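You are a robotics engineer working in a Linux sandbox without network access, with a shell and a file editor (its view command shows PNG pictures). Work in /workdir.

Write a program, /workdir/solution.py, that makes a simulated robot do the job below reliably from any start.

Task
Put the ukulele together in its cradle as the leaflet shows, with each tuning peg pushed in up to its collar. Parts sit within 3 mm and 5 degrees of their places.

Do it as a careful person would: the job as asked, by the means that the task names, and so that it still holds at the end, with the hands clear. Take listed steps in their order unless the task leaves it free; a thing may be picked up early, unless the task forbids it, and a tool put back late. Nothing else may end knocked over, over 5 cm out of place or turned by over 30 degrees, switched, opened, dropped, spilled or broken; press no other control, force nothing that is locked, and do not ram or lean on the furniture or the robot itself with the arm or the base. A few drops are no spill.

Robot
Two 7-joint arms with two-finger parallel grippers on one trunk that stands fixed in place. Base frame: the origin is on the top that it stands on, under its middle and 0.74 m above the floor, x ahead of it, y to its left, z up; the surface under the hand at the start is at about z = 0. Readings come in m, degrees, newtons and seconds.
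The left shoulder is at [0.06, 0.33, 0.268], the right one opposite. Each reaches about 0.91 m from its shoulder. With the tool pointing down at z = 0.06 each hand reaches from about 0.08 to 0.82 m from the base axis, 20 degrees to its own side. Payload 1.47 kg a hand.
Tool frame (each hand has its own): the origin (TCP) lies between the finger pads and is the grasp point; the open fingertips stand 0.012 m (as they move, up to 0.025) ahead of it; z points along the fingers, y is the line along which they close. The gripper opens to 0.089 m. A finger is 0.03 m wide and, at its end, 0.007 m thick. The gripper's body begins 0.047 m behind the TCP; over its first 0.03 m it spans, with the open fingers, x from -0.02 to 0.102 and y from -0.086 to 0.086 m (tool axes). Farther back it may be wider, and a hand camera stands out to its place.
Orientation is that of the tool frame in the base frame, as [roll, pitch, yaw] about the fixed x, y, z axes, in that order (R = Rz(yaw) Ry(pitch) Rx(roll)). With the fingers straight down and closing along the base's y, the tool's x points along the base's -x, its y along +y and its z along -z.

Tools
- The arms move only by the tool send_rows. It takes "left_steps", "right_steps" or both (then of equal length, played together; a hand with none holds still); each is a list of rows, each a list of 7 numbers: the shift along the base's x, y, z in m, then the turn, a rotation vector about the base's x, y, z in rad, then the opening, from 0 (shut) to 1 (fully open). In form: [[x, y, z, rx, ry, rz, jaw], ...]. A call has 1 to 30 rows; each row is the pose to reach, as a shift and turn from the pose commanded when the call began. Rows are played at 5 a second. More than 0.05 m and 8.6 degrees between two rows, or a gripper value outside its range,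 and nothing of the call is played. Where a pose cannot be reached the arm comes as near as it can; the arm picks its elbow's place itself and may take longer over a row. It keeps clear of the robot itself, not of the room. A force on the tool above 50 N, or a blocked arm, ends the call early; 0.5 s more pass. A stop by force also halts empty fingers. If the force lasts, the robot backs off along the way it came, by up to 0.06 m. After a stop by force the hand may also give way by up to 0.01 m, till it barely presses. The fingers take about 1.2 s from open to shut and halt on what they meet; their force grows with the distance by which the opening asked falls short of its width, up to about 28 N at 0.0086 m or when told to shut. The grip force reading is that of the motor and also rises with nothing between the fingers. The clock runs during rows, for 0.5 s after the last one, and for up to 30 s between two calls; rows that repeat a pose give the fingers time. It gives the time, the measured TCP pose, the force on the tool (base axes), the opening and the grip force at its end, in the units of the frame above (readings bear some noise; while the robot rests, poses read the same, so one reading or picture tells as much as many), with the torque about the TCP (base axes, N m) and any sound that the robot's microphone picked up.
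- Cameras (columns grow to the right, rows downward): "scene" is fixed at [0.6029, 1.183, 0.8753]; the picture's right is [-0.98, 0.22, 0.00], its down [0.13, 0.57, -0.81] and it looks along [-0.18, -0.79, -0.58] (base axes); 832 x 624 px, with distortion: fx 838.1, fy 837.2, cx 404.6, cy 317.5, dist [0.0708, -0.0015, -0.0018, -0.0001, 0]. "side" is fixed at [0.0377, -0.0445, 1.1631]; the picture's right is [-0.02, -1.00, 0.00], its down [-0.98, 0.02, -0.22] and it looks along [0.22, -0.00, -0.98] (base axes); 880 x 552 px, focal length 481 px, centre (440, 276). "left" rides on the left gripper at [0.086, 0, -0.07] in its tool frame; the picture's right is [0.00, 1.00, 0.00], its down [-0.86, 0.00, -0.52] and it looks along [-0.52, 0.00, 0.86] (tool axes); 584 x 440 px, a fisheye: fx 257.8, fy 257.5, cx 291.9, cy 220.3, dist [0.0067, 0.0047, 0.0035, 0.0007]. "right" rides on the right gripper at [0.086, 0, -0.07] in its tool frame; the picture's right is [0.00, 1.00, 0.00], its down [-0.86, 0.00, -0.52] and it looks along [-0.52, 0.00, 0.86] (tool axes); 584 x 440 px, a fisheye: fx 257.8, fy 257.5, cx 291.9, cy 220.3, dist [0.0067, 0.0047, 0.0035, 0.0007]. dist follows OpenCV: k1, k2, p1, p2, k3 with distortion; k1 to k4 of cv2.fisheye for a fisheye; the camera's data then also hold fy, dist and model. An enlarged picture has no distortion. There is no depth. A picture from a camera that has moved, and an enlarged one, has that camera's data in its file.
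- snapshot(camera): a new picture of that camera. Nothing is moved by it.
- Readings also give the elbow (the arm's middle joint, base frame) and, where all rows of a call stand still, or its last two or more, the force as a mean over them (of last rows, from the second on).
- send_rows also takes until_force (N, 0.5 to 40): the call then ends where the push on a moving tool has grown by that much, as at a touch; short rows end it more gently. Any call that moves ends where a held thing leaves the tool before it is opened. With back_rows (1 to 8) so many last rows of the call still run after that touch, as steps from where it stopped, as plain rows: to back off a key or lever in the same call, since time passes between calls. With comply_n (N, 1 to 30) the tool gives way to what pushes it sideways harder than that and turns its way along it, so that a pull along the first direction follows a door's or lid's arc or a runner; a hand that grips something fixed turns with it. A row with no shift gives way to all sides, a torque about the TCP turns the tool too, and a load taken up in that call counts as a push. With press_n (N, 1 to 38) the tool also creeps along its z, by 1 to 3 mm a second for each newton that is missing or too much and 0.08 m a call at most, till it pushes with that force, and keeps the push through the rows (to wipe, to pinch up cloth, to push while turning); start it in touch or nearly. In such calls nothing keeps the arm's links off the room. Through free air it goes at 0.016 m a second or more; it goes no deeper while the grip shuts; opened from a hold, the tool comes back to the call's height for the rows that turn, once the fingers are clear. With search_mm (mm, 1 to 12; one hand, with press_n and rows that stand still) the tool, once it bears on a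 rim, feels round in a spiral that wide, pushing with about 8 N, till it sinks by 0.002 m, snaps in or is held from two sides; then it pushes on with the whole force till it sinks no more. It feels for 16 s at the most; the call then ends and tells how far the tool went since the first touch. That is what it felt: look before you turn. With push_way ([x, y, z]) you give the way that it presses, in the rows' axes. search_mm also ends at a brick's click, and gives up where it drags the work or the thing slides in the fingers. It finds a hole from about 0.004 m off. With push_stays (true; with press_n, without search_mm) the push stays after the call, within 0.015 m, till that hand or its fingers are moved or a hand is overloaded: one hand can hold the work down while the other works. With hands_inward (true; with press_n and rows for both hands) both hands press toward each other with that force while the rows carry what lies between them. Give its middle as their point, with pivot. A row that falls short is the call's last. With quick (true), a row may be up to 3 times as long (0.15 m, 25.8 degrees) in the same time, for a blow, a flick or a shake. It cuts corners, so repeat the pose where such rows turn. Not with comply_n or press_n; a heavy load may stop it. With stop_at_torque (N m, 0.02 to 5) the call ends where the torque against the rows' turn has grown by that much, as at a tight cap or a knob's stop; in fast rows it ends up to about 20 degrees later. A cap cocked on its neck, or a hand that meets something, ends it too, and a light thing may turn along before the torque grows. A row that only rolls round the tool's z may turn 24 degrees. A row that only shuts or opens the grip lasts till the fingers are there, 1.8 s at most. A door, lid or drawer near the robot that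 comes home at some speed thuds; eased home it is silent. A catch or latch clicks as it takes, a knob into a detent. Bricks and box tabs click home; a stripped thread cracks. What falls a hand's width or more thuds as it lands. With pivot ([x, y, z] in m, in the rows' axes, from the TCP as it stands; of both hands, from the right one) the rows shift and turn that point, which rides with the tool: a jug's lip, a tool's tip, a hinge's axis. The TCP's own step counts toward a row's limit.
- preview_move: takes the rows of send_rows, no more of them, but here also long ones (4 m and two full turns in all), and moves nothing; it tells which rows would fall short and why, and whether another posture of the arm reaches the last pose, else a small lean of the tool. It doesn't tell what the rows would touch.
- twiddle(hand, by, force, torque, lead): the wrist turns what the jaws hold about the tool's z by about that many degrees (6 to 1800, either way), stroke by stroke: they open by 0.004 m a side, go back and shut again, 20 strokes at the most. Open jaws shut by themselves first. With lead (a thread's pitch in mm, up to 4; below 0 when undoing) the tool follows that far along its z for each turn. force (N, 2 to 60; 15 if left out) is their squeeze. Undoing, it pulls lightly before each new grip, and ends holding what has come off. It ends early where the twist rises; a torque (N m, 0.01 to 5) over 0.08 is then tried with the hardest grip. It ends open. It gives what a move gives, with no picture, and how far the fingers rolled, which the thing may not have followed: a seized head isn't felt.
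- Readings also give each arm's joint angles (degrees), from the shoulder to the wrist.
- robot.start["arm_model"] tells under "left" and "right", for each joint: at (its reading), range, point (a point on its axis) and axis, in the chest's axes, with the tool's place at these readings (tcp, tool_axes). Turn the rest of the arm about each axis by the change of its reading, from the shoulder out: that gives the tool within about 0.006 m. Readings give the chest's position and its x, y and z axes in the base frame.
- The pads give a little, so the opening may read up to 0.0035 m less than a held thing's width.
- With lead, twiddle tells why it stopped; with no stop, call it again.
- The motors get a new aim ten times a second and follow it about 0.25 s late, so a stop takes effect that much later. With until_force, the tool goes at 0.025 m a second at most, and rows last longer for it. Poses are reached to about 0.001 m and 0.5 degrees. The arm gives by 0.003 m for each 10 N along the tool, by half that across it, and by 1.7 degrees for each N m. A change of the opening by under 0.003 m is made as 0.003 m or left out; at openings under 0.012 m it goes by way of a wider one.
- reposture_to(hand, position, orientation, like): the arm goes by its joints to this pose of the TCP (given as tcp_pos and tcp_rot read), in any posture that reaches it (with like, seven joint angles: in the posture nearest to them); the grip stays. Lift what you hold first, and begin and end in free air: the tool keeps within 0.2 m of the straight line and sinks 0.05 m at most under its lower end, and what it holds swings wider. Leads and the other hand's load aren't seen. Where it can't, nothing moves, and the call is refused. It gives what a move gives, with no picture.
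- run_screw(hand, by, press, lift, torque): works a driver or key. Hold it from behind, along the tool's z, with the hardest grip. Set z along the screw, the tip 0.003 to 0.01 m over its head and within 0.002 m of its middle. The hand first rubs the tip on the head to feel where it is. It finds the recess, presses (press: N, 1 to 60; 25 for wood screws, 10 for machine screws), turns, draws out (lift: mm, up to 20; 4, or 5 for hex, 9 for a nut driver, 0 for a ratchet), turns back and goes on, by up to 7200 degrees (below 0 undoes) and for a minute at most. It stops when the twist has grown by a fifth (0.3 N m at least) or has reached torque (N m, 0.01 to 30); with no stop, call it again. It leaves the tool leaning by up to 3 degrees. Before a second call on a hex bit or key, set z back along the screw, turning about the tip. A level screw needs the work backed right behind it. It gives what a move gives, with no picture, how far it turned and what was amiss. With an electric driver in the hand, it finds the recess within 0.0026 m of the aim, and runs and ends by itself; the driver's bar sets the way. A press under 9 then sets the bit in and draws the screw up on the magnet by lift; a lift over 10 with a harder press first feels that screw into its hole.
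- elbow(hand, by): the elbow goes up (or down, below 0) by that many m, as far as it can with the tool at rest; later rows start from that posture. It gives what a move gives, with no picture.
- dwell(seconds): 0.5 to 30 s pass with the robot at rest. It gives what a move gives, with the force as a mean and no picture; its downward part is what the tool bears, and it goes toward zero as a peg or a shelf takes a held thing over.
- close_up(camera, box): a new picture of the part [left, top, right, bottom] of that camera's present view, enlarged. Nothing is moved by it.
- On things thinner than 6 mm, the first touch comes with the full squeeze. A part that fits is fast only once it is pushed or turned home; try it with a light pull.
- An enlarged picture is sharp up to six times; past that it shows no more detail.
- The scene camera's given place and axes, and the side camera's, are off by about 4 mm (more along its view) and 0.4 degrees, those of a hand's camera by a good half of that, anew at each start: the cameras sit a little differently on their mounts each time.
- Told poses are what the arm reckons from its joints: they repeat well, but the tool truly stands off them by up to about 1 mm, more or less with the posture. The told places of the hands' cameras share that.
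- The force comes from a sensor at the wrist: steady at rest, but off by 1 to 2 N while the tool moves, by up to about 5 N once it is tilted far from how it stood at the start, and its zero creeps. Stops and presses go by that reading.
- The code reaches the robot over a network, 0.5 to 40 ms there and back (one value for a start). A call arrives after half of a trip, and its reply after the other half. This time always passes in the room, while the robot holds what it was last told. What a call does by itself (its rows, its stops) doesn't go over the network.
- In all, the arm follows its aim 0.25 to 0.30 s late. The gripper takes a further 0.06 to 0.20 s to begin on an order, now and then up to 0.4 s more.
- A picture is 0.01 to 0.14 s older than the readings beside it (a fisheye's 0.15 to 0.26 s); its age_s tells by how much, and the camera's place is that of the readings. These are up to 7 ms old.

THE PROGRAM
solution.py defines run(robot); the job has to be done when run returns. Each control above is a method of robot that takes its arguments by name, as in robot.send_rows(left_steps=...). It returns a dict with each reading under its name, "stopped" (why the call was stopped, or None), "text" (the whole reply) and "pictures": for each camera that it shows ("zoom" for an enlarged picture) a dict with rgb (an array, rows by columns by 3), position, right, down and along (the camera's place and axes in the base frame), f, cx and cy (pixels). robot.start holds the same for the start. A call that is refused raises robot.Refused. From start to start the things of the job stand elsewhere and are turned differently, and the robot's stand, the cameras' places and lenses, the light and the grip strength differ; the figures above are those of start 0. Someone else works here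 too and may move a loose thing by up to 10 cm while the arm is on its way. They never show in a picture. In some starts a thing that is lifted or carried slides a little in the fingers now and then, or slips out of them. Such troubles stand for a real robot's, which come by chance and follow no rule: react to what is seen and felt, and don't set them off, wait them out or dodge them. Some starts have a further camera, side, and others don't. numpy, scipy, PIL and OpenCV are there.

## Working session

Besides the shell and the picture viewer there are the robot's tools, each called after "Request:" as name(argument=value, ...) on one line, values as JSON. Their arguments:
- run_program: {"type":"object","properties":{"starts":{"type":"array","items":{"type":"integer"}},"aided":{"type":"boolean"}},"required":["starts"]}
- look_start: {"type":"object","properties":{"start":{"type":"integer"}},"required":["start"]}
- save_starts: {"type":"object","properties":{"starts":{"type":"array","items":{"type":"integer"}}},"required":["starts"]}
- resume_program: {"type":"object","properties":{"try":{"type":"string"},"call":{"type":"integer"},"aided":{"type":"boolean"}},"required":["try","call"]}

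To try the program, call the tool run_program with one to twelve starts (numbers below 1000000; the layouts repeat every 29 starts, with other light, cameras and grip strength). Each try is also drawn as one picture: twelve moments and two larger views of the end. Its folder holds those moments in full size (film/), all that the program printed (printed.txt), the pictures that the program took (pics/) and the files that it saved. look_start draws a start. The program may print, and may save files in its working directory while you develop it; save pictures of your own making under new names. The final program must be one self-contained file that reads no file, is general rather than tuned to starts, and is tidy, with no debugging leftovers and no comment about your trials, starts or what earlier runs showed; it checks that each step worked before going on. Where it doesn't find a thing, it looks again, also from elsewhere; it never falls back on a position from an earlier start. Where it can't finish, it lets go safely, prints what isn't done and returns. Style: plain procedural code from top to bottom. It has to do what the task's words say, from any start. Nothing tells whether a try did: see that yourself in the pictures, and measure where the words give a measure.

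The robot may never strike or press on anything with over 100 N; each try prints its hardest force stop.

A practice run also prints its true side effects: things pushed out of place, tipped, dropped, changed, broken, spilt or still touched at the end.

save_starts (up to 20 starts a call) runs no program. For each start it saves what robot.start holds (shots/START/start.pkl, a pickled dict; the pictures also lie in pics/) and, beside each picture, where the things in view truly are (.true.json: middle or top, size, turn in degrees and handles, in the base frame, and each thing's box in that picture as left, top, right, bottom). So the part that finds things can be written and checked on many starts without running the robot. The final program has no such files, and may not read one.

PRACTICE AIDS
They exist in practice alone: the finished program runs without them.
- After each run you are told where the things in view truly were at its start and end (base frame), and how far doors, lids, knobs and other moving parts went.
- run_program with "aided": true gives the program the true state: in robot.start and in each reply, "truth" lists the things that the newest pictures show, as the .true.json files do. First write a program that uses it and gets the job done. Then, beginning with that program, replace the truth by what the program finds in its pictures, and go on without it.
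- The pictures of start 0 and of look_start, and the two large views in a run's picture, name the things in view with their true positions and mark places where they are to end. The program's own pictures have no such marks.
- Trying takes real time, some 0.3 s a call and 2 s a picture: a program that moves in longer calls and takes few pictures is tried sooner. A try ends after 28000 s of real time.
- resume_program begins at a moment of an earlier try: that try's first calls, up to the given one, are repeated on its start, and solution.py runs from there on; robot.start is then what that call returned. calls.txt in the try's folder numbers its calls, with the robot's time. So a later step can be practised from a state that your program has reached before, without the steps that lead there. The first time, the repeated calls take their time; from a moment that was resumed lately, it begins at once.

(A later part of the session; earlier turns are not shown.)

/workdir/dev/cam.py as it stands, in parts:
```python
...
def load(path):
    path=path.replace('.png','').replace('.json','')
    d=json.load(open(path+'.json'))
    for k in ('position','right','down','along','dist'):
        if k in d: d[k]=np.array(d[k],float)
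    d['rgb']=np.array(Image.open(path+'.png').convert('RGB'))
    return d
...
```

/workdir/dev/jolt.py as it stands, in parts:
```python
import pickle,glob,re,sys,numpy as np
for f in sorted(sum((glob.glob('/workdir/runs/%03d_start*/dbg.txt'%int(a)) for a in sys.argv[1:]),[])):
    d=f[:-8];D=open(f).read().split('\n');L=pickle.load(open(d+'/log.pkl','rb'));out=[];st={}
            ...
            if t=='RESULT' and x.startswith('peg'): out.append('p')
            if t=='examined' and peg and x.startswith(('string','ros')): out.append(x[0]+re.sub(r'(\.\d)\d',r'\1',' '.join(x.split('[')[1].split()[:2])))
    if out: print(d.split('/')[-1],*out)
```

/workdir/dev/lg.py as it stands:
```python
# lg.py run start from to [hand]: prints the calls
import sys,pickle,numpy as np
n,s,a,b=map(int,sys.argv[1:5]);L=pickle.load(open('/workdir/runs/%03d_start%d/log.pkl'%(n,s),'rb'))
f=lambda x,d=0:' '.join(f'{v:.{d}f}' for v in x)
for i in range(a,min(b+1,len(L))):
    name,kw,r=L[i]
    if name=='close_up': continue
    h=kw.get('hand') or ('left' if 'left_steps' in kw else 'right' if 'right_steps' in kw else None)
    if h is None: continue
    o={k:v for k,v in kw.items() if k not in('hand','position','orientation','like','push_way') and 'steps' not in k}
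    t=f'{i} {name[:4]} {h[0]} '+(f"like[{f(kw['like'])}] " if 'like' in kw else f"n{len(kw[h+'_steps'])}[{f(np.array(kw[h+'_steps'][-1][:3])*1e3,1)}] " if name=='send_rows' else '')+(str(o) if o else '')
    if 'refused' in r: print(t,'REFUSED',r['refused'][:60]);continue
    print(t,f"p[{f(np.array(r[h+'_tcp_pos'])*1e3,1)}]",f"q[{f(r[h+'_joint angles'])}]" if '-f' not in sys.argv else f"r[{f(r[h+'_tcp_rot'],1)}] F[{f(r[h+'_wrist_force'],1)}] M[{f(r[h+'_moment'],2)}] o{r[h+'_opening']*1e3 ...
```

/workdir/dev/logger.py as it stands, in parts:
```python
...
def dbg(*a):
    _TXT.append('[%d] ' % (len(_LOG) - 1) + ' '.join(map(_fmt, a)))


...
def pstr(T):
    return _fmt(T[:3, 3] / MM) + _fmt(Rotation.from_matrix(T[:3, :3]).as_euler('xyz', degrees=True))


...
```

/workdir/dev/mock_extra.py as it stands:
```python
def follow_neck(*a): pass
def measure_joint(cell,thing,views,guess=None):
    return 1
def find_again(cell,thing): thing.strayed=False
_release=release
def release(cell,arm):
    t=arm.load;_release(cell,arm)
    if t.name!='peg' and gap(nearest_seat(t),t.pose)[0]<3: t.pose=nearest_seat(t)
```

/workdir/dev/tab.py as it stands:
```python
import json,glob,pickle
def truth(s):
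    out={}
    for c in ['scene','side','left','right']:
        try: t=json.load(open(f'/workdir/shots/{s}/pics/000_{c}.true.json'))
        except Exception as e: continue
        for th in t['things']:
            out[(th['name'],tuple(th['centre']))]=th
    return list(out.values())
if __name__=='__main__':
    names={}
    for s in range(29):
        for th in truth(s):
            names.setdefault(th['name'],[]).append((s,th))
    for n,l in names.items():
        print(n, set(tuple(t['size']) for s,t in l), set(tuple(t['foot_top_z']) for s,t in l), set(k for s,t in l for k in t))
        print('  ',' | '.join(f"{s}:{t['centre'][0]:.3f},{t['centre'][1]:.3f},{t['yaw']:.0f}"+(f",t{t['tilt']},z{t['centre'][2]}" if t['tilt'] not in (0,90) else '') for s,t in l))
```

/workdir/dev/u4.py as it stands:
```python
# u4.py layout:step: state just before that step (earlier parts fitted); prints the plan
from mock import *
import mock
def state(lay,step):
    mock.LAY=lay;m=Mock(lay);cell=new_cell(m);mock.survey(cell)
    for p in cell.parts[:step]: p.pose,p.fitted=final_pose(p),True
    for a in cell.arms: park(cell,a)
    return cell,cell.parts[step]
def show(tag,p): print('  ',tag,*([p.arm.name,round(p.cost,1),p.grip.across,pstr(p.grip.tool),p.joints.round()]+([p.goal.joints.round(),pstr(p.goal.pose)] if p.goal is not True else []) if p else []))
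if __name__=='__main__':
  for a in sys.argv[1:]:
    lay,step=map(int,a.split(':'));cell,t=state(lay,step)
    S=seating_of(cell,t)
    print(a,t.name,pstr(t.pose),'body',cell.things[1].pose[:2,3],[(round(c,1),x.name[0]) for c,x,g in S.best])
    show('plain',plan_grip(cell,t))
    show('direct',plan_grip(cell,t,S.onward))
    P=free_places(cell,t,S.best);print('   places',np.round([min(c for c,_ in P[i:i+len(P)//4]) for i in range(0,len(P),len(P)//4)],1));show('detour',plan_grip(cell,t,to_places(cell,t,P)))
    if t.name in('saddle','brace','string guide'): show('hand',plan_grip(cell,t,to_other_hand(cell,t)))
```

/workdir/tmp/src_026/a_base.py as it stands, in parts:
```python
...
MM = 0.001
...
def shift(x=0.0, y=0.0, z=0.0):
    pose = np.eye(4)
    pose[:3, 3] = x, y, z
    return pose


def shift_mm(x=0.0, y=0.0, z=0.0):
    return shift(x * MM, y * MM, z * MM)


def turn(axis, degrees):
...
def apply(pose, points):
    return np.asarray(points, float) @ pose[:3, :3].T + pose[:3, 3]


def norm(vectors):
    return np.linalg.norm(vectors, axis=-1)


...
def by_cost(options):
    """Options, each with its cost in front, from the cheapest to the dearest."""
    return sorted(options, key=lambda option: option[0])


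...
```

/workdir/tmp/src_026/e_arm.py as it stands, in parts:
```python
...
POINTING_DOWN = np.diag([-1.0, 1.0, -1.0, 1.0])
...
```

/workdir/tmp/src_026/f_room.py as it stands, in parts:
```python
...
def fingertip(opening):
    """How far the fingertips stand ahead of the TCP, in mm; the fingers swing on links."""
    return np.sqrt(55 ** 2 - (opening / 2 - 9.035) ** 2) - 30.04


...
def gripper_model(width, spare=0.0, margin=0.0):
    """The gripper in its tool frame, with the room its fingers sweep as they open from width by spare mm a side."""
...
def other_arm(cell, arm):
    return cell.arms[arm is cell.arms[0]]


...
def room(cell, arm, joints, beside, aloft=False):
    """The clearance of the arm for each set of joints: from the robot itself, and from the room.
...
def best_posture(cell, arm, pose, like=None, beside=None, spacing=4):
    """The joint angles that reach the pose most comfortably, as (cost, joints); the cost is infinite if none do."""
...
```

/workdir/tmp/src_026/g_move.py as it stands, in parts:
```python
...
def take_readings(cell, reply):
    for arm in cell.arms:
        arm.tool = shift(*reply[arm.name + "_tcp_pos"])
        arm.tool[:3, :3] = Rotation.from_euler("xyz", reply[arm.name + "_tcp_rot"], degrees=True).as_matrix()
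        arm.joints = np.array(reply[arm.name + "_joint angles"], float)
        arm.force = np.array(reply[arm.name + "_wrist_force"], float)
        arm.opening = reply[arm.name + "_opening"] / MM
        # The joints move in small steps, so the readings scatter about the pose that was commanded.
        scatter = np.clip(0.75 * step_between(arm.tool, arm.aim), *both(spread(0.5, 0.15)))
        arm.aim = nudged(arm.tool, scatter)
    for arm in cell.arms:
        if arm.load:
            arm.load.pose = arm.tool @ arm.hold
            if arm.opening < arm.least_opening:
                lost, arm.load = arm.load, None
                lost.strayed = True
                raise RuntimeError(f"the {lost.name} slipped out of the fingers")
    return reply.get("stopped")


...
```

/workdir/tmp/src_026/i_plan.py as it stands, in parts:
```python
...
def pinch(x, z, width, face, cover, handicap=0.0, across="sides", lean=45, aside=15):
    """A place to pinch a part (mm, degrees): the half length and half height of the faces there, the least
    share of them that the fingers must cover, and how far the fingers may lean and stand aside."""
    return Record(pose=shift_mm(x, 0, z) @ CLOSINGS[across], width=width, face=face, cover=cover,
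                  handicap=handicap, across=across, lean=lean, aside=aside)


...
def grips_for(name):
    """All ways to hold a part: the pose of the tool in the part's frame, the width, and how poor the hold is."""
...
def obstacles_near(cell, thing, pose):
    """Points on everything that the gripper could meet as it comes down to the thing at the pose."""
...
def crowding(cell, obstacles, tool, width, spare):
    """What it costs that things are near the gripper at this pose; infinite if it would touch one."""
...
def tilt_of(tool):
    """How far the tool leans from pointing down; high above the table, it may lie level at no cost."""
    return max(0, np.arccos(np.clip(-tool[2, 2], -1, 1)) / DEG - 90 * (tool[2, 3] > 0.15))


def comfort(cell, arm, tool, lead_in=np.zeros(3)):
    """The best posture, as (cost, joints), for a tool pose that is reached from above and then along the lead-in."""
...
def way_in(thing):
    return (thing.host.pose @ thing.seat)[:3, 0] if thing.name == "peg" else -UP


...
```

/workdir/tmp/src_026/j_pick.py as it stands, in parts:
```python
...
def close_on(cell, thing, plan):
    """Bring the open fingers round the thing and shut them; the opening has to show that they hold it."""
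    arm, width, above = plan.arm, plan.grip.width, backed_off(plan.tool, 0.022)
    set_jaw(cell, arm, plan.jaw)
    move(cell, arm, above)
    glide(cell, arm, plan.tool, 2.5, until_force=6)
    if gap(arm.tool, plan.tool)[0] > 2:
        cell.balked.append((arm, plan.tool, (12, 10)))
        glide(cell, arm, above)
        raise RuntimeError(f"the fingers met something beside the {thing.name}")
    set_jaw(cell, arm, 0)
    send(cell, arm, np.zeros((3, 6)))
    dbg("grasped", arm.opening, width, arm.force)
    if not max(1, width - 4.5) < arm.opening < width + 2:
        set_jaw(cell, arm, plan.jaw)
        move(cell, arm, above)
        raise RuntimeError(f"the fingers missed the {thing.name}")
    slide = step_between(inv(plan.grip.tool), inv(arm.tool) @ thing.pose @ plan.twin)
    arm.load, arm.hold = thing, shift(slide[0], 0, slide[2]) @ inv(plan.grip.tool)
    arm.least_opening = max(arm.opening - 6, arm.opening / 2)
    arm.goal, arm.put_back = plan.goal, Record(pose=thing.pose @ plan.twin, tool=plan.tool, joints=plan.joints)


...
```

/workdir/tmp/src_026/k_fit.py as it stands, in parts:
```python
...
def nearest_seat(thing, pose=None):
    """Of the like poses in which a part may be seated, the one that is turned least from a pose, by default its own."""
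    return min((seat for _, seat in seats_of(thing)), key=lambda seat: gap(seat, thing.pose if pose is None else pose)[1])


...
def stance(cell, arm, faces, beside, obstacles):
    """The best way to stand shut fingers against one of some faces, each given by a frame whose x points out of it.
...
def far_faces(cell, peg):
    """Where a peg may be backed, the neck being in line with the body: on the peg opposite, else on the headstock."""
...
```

View /workdir/tmp/a.png

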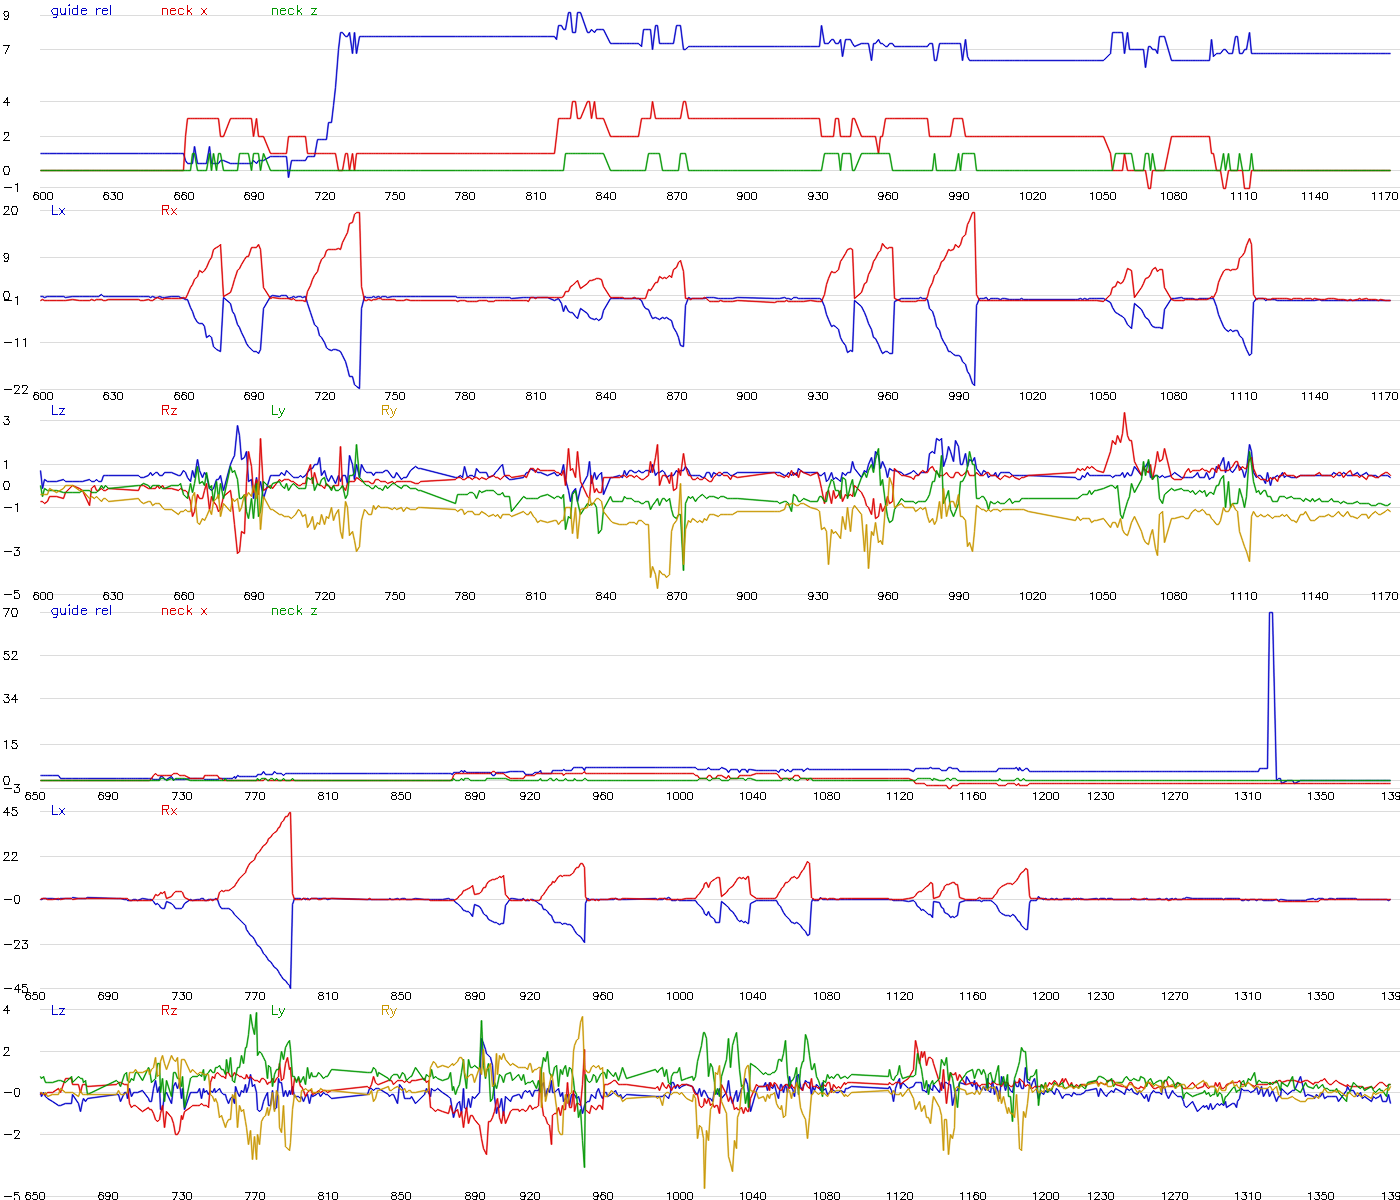

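```bash
cd /workdir/dev; cat > rel.py <<'E'
import pickle,glob,sys,numpy as np
for f in sorted(glob.glob('/workdir/runs/%03d_start*/log.pkl'%int(sys.argv[1]))):
    L=pickle.load(open(f,'rb'));last=None;out=[];free={}
    for i,(n,k,r) in enumerate(L):
        if n=='close_up' or 'truth' not in r: continue
        for h in 'left','right':
            s=k.get(h+'_steps')
            if n=='dwell': free[h]=np.array(r[h+'_wrist_force'])
            if s and last and s[-1][6]>0 and last[h+'_grasp_force']>10 and last[h+'_opening']>.002:
                p=np.array(last[h+'_tcp_pos']);a=min(last['truth'],key=lambda t:np.linalg.norm(t['centre']-p+[0,0,.02]))
                b=min([t for t in r['truth'] if t['name']==a['name']] or [a],key=lambda t:np.linalg.norm(np.subtract(t['centre'],a['centre'])))
                d=np.linalg.norm(np.subtract(a['centre'],b['centre']))*1e3
                out.append('%s%d:%.0fN%s'%(a['name'].split()[-1][:3],i,np.linalg.norm(last[h+'_wrist_force']-free[h]),' !%dmm'%d if d>2.5 else ''))
        last=r
    print(f.split('start')[1][:3],*out)
E
python rel.py 26; cat > st.py <<'E'
from u4 import *
import mock,pickle
def saved(run,s,call=None):
    S=pickle.load(open('/workdir/runs/%03d_start%d/states.pkl'%(run,s),'rb'));k=max(c for c in S if call is None or c<=call);z=pickle.loads(S[k])
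    cell,_=state(s%29,0)
    for t,d in zip(cell.things,z['things']): vars(t).update(d)
    vars(cell).update(z['cell']);cell.bare=np.round(cell.bare.astype(float),2)
    return cell,next((p for p in cell.parts if not p.fitted),None)
E
cat > u11.py <<'E'
from st import *
for s in 196,175:
    cell,t=saved(26,s);print(s,cell.near,cell.far,pstr(nearest_seat(t)),pstr(cell.things[0].pose),[a.shoulder.round(3) for a in cell.arms])
    obs=obstacles_near(cell,t,nearest_seat(t));R=[]
    for arm in cell.arms:
      for g in grips_for('peg'):
        tool=t.host.pose@t.seat@g.tool
        if g.across=='sides' and g.cost<1.5:
            c,j=comfort(cell,arm,tool,.04*way_in(t));cr=crowding(cell,obs,tool,21,3)
            if c+cr<np.inf: R.append((c+cr+g.cost+(tilt_of(tool)/15)**2,arm,c,cr,j,g))
    seen=set()
    for tot,arm,c,cr,j,g in by_cost(R):
        k=arm.name,*np.round(g.tool[0,:3],1)
        if k in seen: continue
        seen.add(k);b=stance(cell,other_arm(cell,arm),far_faces(cell,t),j,obs)
        print('  ',arm.name,'%.1f c%.1f cr%.1f'%(tot,c,cr),pstr(g.tool),j.round(),'back %.1f'%b[0],None if b[1] is None else b[1].round())
E
python u11.py
```

```text
175 bra228:1N rin257:2N nec306:2N bra351:1N rin409:0N !6mm bri455:1N sad522:2N sad534:0N sad585:1N gui701:3N gui744:1N fre786:1N peg818:1N peg853:0N
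178 bra226:1N rin254:1N nec302:1N bra347:1N rin415:25N !7mm rin464:1N !6mm bri506:1N sad567:2N gui625:1N fre670:1N peg735:2N peg836:1N peg910:3N peg1044:2N peg1158:1N rin1300:0N !6mm gui1344:1N
179 bra203:1N rin230:1N nec313:1N bra357:1N rin426:0N !6mm bri471:1N sad513:1N gui571:2N fre616:1N peg697:3N peg781:0N peg842:3N peg966:1N peg1081:3N
180 bra344:1N nec397:1N
190 bra256:1N rin283:1N gui306:1N nec354:1N sou409:11N !21mm bra460:1N rin505:1N !6mm bri549:1N sad594:0N gui652:1N fre697:1N peg771:3N peg847:1N peg922:3N peg1043:2N peg1149:1N peg1215:3N !3mm
194 bra226:1N sad254:1N nec303:1N bra348:1N rin402:0N !7mm bri474:1N sad516:1N gui655:1N gui702:1N fre744:1N peg779:1N peg857:3N peg948:1N peg1024:2N peg1115:1N peg1162:1N peg1234:3N peg1306:1N peg1371:1N gui1519:1N !21mm gui1547:1N
196 bra259:1N bri287:1N sad311:1N nec360:1N bra406:1N rin487:0N !6mm bri533:1N sad576:0N gui617:1N gui658:1N fre702:1N
201 bra224:0N rin251:1N nec299:1N bra344:1N rin413:0N !7mm bri456:1N
196 [-0.12 -0.62] [0.72 0.6 ] [241.49, -207.27, 46.9][0.1, -0.08, -0.55] [493.57, 51.72, -0.05][0.06, -0.06, -90.38] [array([0.06 , 0.33 , 0.268]), array([ 0.06 , -0.33 ,  0.268])]
   left 3.0 c1.4 cr0.7 [-14.45, -0.0, 18.85][180.0, 15.0, -0.0] [62. 33.  7. 99. 12. 55. 60.] back inf None
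   left 5.5 c0.7 cr0.4 [-13.79, -0.0, 19.89][180.0, 30.0, -0.0] [62. 39.  1. 89. 28. 69. 48.] back inf None
   right 6.9 c2.2 cr0.4 [-13.79, -0.0, 19.89][180.0, 30.0, -0.0] [ 32. -10.  -8. 158.  13.  60.  16.] back inf None
   right 7.3 c2.6 cr0.4 [-13.79, 0.0, 19.89][180.0, -30.0, 180.0] [  68.  -14.  -46.  158.    3.   59. -156.] back inf None
175 [-0.11 -0.62] [0.72 0.6 ] [241.15, -208.29, 47.7][0.24, 0.12, -0.04] [505.75, 3.24, -0.05][0.09, 0.06, -93.67] [array([0.06 , 0.33 , 0.268]), array([ 0.06 , -0.33 ,  0.268])]
   left 3.1 c1.4 cr0.7 [-14.45, -0.0, 18.85][180.0, 15.0, -0.0] [63. 33.  6. 98. 13. 55. 60.] back inf None
   left 5.6 c0.7 cr0.4 [-13.79, -0.0, 19.89][180.0, 30.0, -0.0] [63. 40. -1. 89. 29. 69. 48.] back inf None
   right 7.0 c2.1 cr0.4 [-13.79, -0.0, 19.89][180.0, 30.0, -0.0] [ 35. -10. -11. 158.  12.  61.  16.] back inf None
   right 7.4 c2.6 cr0.4 [-13.79, 0.0, 19.89][180.0, -30.0, 180.0] [  69.  -15.  -47.  158.    3.   60. -156.] back inf None
```

```bash
cd /workdir/dev; python - <<'E'
import pickle,numpy as np
L=pickle.load(open('/workdir/runs/026_start178/log.pkl','rb'))
p0=np.array(L[384][2].get('left_tcp_pos',L[385][2]['left_tcp_pos']))
for i in range(382,416,3):
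    r=L[i][2]
    if 'left_tcp_pos' in r: print(i,((r['left_tcp_pos']-p0)*1e3).round(1),r['left_wrist_force'],end='; ')
E
cat > u12.py <<'E'
from st import *
import mock
cell,t=saved(26,196);obs=obstacles_near(cell,t,nearest_seat(t));L,R=cell.arms
face=far_faces(cell,t)[0]
for arm,j in (L,[62,33,7,99,12,55,60.]),(L,[62,39,1,89,28,69,48.]),(R,[32,-10,-8,158,13,60,16.]):
  B=other_arm(cell,arm);out=[];j=np.array(j)
  for y,heading,along,outward in itertools.product((0,-18,18,-40),range(0,360,45),range(-75,76,15),(0,16,30,45)):
    axes=turn("y",outward)@turn("x",along)@turn("z",heading)@POINTING_DOWN@shift_mm(z=8-fingertip(0))
    f=apply(axes,gripper_model(0).skin)/MM;pose=face@shift_mm(y=y)@shift_mm(-f[np.abs(f[:,2])<5,0].min())@axes
    c,q=best_posture(cell,B,pose,beside=j)
    if c<np.inf:
        cr=crowding(cell,obs,shift(.007,0,-.004)@pose,0,0);a,l=best_posture(cell,B,shift(.007,0,.07)@pose,q,j)
        out.append((max(c,min(a,20))+min(cr,30),y,heading,along,outward,round(c,1),round(a,1),round(cr,1),q.round(),room(cell,B,q,j).ravel().round(3)))
  print(arm.name,j)
  for y in 0,-18,-40:
    for o in [o for o in by_cost(out) if o[1]==y][:3]: print('  ',*o[1:])
E
python u12.py
```

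```text
382 [0. 0. 0.] [0.2, 0.9, 0.7]; 385 [0. 0. 0.] [0.1, 1.2, 0.6]; 388 [ 0.5 -0.4 -0.1] [-0.9, 1.5, 5.4]; 391 [ 0.5 -0.3 -0.1] [1.1, 0.9, 8.4]; 394 [ 0.5 -0.2 -0.1] [0.1, 1.2, 10.7]; 397 [ 0.5 -0.4 -0.1] [1.8, 2.8, 12.0]; 400 [ 0.5 -0.4 -0.1] [2.5, 3.8, 13.8]; 403 [ 0.5 -0.4 -0.1] [0.3, 2.5, 18.4]; 406 [ 0.5 -0.4 -0.1] [1.5, 3.4, 19.7]; 409 [ 0.4 -0.4 -0.1] [3.3, 4.2, 21.4]; 412 [ 0.5 -0.4 -0.2] [1.3, 5.0, 23.9]; 415 [ 0.3 -0.2  0.1] [-0.3, 0.9, 0.0]; left [62. 33.  7. 99. 12. 55. 60.]
   0 45 60 30 1.9 1.5 0.0 [ -5.  23.  -8. 136.  56.  78.  96.] [0.019 0.031]
   0 45 60 16 2.1 1.6 0.0 [-14.  19.   2. 140.  59.  70.  84.] [0.018 0.037]
   0 0 75 0 3.1 2.2 0.1 [-24.  29.   5. 138.  67.  78. 104.] [0.019 0.007]
   -18 45 60 30 1.1 1.0 0.0 [ -9.  24.  -7. 135.  53.  79.  96.] [0.032 0.031]
   -18 45 60 16 1.2 1.1 0.0 [-18.  19.   3. 139.  56.  71.  84.] [0.032 0.037]
   -18 45 60 0 2.0 1.6 0.0 [ -5.  15. -11. 146.  66.  69.  64.] [0.024 0.027]
   -40 45 60 30 1.0 0.8 0.0 [-14.  24.  -5. 134.  50.  80.  96.] [0.051 0.031]
   -40 45 60 16 1.0 1.0 0.0 [-23.  20.   4. 138.  53.  72.  84.] [0.05  0.037]
   -40 90 45 45 1.2 0.8 0.1 [-18.  22.   5. 134.  34.  78.  72.] [0.026 0.037]
left [62. 39.  1. 89. 28. 69. 48.]
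   0 45 60 30 3.4 2.5 0.0 [ -5.  23.  -8. 136.  56.  78.  96.] [0.004 0.031]
   0 45 75 30 3.5 2.6 0.0 [-10.  33.  -8. 132.  64.  88.  88.] [0.019 0.002]
   0 45 60 16 3.5 2.4 0.0 [-14.  19.   2. 140.  59.  70.  84.] [0.004 0.037]
   -18 45 60 30 1.8 1.6 0.0 [ -9.  24.  -7. 135.  53.  79.  96.] [0.019 0.031]
   -18 45 60 16 2.0 1.6 0.0 [-18.  19.   3. 139.  56.  71.  84.] [0.019 0.037]
   -18 45 60 0 3.0 2.2 0.0 [ -5.  15. -11. 146.  66.  69.  64.] [0.012 0.027]
   -40 45 60 30 1.0 0.8 0.0 [-14.  24.  -5. 134.  50.  80.  96.] [0.038 0.031]
   -40 45 60 16 1.0 1.0 0.0 [-23.  20.   4. 138.  53.  72.  84.] [0.038 0.037]
   -40 225 60 45 1.7 1.8 0.1 [-26.  25.   5. 138.  42.  81. -72.] [0.021 0.02 ]
right [ 32. -10.  -8. 158.  13.  60.  16.]
   0 315 -60 30 2.7 2.0 0.2 [ 27.  39.  20. 111.  93.  44. 112.] [0.01  0.009]
   0 315 -60 16 3.0 2.4 0.2 [-12.  72.  68. 121.  21.  -5. 140.] [0.011 0.012]
   0 315 -60 0 3.8 3.3 0.2 [-10.  73.  68. 126.  16. -19. 132.] [0.003 0.004]
   -18 315 -75 30 4.1 4.3 0.2 [ -6.  68.  60. 108.  90.  22.  88.] [0.01  0.002]
```

```bash
cd /workdir/dev; cat > met.py <<'E'
# met.py run: each failed grasp with the located and the true pose
import pickle,glob,re,sys,numpy as np
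for f in sorted(glob.glob('/workdir/runs/%03d_start*/dbg.txt'%int(sys.argv[1]))):
    d=f[:-8];L=pickle.load(open(d+'/log.pkl','rb'));D=open(f).read().split('\n');loc=''
    for l in D:
        if '] locate' in l: loc=re.sub(r'(\.\d)\d',r'\1',l.split('locate ')[1].split(' moved')[0]);lc=int(l[1:l.index(']')])
        if '] plan' in l: h='left' if ' left ' in l else 'right'
        if 'fingers m' in l:
            i=int(l[1:l.index(']')]);j=max(k for k in range(i) if L[k][1].get('until_force')==6);r=L[j][2];p=L[j-1][2];n=l.split(' @')[0].split()[-1]
            short=(np.subtract(r[h+'_tcp_pos'],p[h+'_tcp_pos'])-L[j][1][h+'_steps'][-1][:3])*1e3
            T=[(np.round(np.array(t['centre'])*1e3).astype(int).tolist(),int(t['yaw']),t['tilt']) for t in p.get('truth',[]) if n in t['name']]
            print(d[-3:],lc,l.split('fingers ')[1][:4],h[0],loc,*T,'short',short.round().astype(int),'F',np.round(np.subtract(r[h+'_wrist_force'],p[h+'_wrist_force'])).astype(int),'q',np.round(r[h+'_joint angles']).astype(int)[[1,3,4]],bool(r['stopped']))
E
python met.py 26 | sed 's/,//g;s/  */ /g'
```

```text
175 631 met l string guide 0.7 [160.4 -365.8 14.7][0.0 0.0 47.0] ([161 -364 8] -43 0) short [ 0 0 23] F [0 0 0] q [49 77 6] False
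175 649 met l string guide 0.7 [161.0 -365.3 14.9][0.0 0.0 46.9] ([161 -364 8] -43 0) short [ 0 0 23] F [0 0 0] q [49 77 5] False
175 667 met l string guide 0.7 [160.9 -365.5 15.0][0.0 0.0 46.9] ([161 -364 8] -43 0) short [ 0 0 22] F [0 0 0] q [50 77 4] False
180 265 miss l brace 0.7 [318.7 -220.9 16.9][-4.1 0.0 136.5] ([246 -270 8] 47 0) short [ 0 -1 0] F [0 0 0] q [42 91 -3] False
180 449 met l soundboard 0.8 [284.1 430.9 25.3][-12.7 2.2 20.6] ([286 431 24] 21 13) short [1 3 3] F [0 0 2] q [-22 171 37] True
180 465 met l soundboard 0.7 [285.9 429.5 25.3][-12.7 2.3 20.5] ([287 429 24] 21 13) short [1 3 4] F [0 0 2] q [-22 172 34] True
180 494 met r soundboard 0.8 [286.7 428.2 25.8][-9.7 1.1 20.4] ([288 428 25] 21 10) short [0 0 6] F [0 0 2] q [ 71 47 -31] True
180 525 met l soundboard 0.7 [286.8 429.7 25.4][-12.7 2.4 20.2] ([288 429 24] 20 13) short [0 2 1] F [-1 2 3] q [-10 166 34] False
180 554 met r soundboard 0.9 [290.8 415.1 26.5][-0.7 -2.3 19.6] ([292 415 25] 20 2) short [ 3 -4 13] F [1 1 1] q [ 62 73 -34] True
180 581 met r soundboard 0.8 [288.2 418.5 26.4][-0.7 -2.1 20.1] ([290 418 25] 20 2) short [0 0 6] F [ 0 -1 1] q [ 73 46 -44] True
190 189 met l brace 0.7 [167.4 -438.4 15.9][0.0 0.0 66.4] ([168 -439 8] -24 0) short [ 0 0 22] F [0 0 0] q [ 62 58 -11] False
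190 207 met l brace 0.8 [167.5 -438.2 16.0][-0.0 -0.0 66.4] ([168 -439 8] -24 0) short [ 0 0 22] F [0 0 0] q [ 86 54 -79] False
190 371 met l soundboard 0.8 [270.2 491.0 22.2][-10.0 1.8 48.3] ([272 491 21] 48 10) short [ 2 -1 5] F [0 0 2] q [-24 172 -30] True
190 387 met l soundboard 0.8 [269.6 492.3 21.7][-9.8 1.5 47.4] ([271 493 21] 47 10) short [ 2 -1 7] F [-1 1 2] q [-26 172 -38] True
190 403 miss l soundboard 0.8 [269.5 493.5 21.8][-9.7 1.8 47.1] ([271 494 20] 47 10) short [0 1 1] F [-1 1 3] q [-14 170 49] False
194 415 met r bridge 0.7 [451.3 -42.0 8.4][0.0 0.0 146.0] ([451 -42 5] -124 0) short [ 0 0 20] F [ 0 -1 1] q [ 20 124 3] True
201 469 miss r saddle 0.7 [375.8 10.7 1.8][90.0 -0.0 87.9] ([367 12 2] 166 90) short [ 0 0 -1] F [0 0 0] q [ 20 130 -3] False
```

```bash
cd /workdir/dev; grep SAYS ../runs/026_start175/dbg.txt | grep "^.63" ; python - <<'E'
import pickle
L=pickle.load(open('/workdir/runs/026_start190/log.pkl','rb'))
print([l for l in L[374][2]['text'].split('\n') if not l.startswith(('right_','chest','right j'))])
E
grep "plan sound" ../runs/026_start180/dbg.txt | awk 'NR%2==0' | sed 's/\.0\([] ]\)/\1/g' | cut -c1-120; python lg.py 26 190 372 374 | cut -c1-150; python lg.py 26 180 555 557 | cut -c1-150;  python show.py 26 190:371 180:494,554
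```

```text
[634] SAYS left hand out of reach, approached as far as the arm can: row 2 (row 2: the arm would meet the robot's body; short by 0.004 m and 0.0 degrees)
['clock: 745.7', 'left_tcp_pos: [0.2418, 0.449, 0.0493]', 'left_tcp_rot: [166.4, -1.7, -131.9]', 'left_wrist_force: [-0.6, 0.8, 2.0]', 'left_moment: [-0.09, -0.08, 0.02]', 'left_opening: 0.0716', 'left_grasp_force: 0.1', 'left_joint angles: [-9.9, -24.1, -18.0, 172.2, -29.6, 41.7, -134.0]', 'left_elbow: [-0.016, 0.333, 0.5561]', "left joints allow a turn about the tool's z of: [70.0, -320.0]", 'head pan, tilt: [9.9, 64.2]', "stopped in row 10 (left hand): the force on the tool changed by as much as was asked; the commanded pose now lies on the row's line, as far along as the tool got"]
[415] plan soundboard left True 10.13 0.25 62.2 71.2 [-46.65 -0 20.33][180 0 -0] [80 81 -100 168 79 92 -72]
[449] plan soundboard left sides 8.51 0.25 62.2 71.2 [-46.65 0 20.33][180 0 180] [-76 -23 34 171 45 53 120]
[465] plan soundboard left sides 8.53 0.25 62.2 71.2 [-46.65 -0 20.33][180 0 -0] [-77 -24 36 171 46 53 -60]
[481] plan soundboard right sides 7.72 0.25 62.2 71.2 [-56.65 0 20.33][180 0 -0] [57 72 41 47 -33 60 64]
[503] plan soundboard right sides 8.23 0.25 62.2 71.2 [-56.65 0 20.33][180 0 180] [61 69 29 48 -21 57 -120]
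[525] plan soundboard left sides 8.91 0 62.2 71.2 [-51.65 0 20.33][180 0 -0] [-62 -10 7 166 36 55 -64]
[541] plan soundboard right sides 7.11 0 62.2 71.2 [-51.65 0 20.33][180 0 -0] [47 64 41 71 -36 38 68]
[563] plan soundboard right sides 7.91 0.25 62.2 71.2 [-46.65 -0 20.33][180 0 -0] [56 71 42 49 -40 60 68]
[581] plan soundboard right sides 7.77 0.25 62.2 71.2 [-46.65 0 20.33][180 0 180] [56 73 46 47 -43 62 -112]
372 send l n3[0.0 0.0 0.0]  p[247.8 441.5 95.2] q[-7 -32 -14 168 -24 56 -134] 
373 send l n4[-3.9 4.6 -30.2]  p[244.0 446.6 65.7] q[-9 -28 -17 171 -27 47 -134] 
374 send l n11[-3.9 3.4 -21.6] {'until_force': 6} p[241.8 449.0 49.3] q[-10 -24 -18 172 -30 42 -134] stopped in row 10 (left hand): the force on the t
555 send r n3[0.0 0.0 0.0]  p[247.9 378.4 95.3] q[44 57 43 76 -33 40 67] 
556 send r n4[-0.2 3.2 -31.8]  p[246.8 381.7 63.1] q[45 60 41 75 -34 38 67] 
557 send r n11[-2.9 8.1 -20.2] {'until_force': 6} p[246.9 386.2 55.6] q[46 62 41 73 -34 38 67] stopped in row 7 (right hand): the force on the to
```

View /workdir/tmp/a.png

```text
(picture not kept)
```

```bash
cd /workdir/dev; cat > u13.py <<'E'
from st import *
cell,t=saved(26,175);G=gripper_model(20)
def T(r,h):
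    M=shift(*r[h+'_tcp_pos']);M[:3,:3]=Rotation.from_euler('xyz',r[h+'_tcp_rot'],degrees=True).as_matrix();return M
out=[]
for f in sorted(glob.glob('/workdir/runs/02[2-6]_start*/log.pkl')):
    L=pickle.load(open(f,'rb'));best={}
    for i,(n,k,r) in enumerate(L):
        if n!='send_rows' or 'text' not in r: continue
        for a in cell.arms:
            h=a.name
            if h+'_steps' not in k: continue
            bad='meet the robot' in r['text'] and h+' hand out' in r['text']
            M=T(r,h);o=other_arm(cell,a)
            if norm((M[:3,3]-o.shoulder)[:2])>.16 and not bad: continue
            sh=np.add(L[0][2]['arm_model'][o.name]['point'][0],L[0][2]['chest position'])
            d=[norm((apply(M,p)-sh)[:2])*1e3 for p in ([0,0,0],[0,0,-.07],[.09,0,-.08],[0,0,-.15],[0,0,-.25])]
            key=(bad,round(i/60))
            if key not in best or M[2,3]<best[key][0]: best[key]=(M[2,3],f[-11:-8],i,h[0],'BAD' if bad else 'ok ',(M[:3,3]*1e3).round().astype(int),np.round(r[h+'_tcp_rot']).astype(int),np.round(d).astype(int),np.round(r[h+'_joint angles']).astype(int)[3])
    out+=best.values()
for o in sorted(out,key=lambda o:(o[4],o[7][1]))[:26]: print(*o[1:])
E
python u13.py | sed 's/  */ /g'
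```

```text
175 670 l BAD [ 174 -350 55] [180 15 47] [116 127 197 141 161] 77
190 192 l BAD [ 182 -406 51] [180 15 66] [143 142 166 143 148] 58
190 210 l BAD [ 182 -406 52] [-180 -15 -114] [143 142 166 143 149] 54
180 200 l BAD [ 27 -59 264] [-180 0 -118] [273 273 205 273 273] 128
194 1152 r BAD [ 94 82 630] [142 31 167] [250 284 285 328 389] 90
120 343 r BAD [-136 -59 908] [ 26 43 162] [436 462 473 498 549] 89
117 627 r BAD [ 166 -369 47] [-180 30 -43] [707 735 803 767 808] 174
117 631 r BAD [ 167 -369 87] [-180 30 -43] [707 735 803 767 809] 170
175 669 l ok [ 174 -350 55] [180 15 47] [116 127 197 141 161] 77
175 630 l ok [ 179 -344 86] [180 15 47] [120 131 203 146 166] 78
131 321 l ok [ 176 -331 25] [180 15 -5] [116 134 224 155 181] 61
178 524 l ok [ 56 -211 34] [180 15 126] [119 135 218 154 178] 123
102 257 l ok [ 178 -331 29] [-180 15 -8] [118 136 225 157 182] 57
116 262 l ok [ 191 -291 26] [180 0 46] [136 136 219 136 136] 84
171 375 l ok [ 180 -328 26] [-180 15 -17] [121 138 225 158 183] 53
102 296 l ok [ 166 -334 33] [180 30 2] [105 140 223 180 230] 55
101 276 l ok [ 194 -288 27] [180 0 26] [141 141 231 141 141] 85
167 464 l ok [ 118 -241 30] [180 30 49] [106 141 224 181 230] 121
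190 191 l ok [ 182 -406 51] [180 15 66] [143 142 166 143 148] 58
196 606 l ok [ 118 -240 30] [-180 30 49] [107 142 224 181 231] 121
175 201 l ok [ 154 -222 26] [180 0 0] [143 143 214 143 143] 107
190 228 l ok [ 174 -423 29] [-180 15 66] [147 143 157 141 143] 46
159 286 l ok [ 202 -289 29] [-180 0 -25] [147 147 223 147 146] 84
150 213 l ok [ 176 -258 29] [180 15 84] [136 148 219 163 183] 111
179 175 l ok [ 177 -257 30] [-180 15 84] [138 150 221 165 185] 112
190 521 l ok [ 158 -211 28] [180 0 69] [154 154 241 154 153] 109
```

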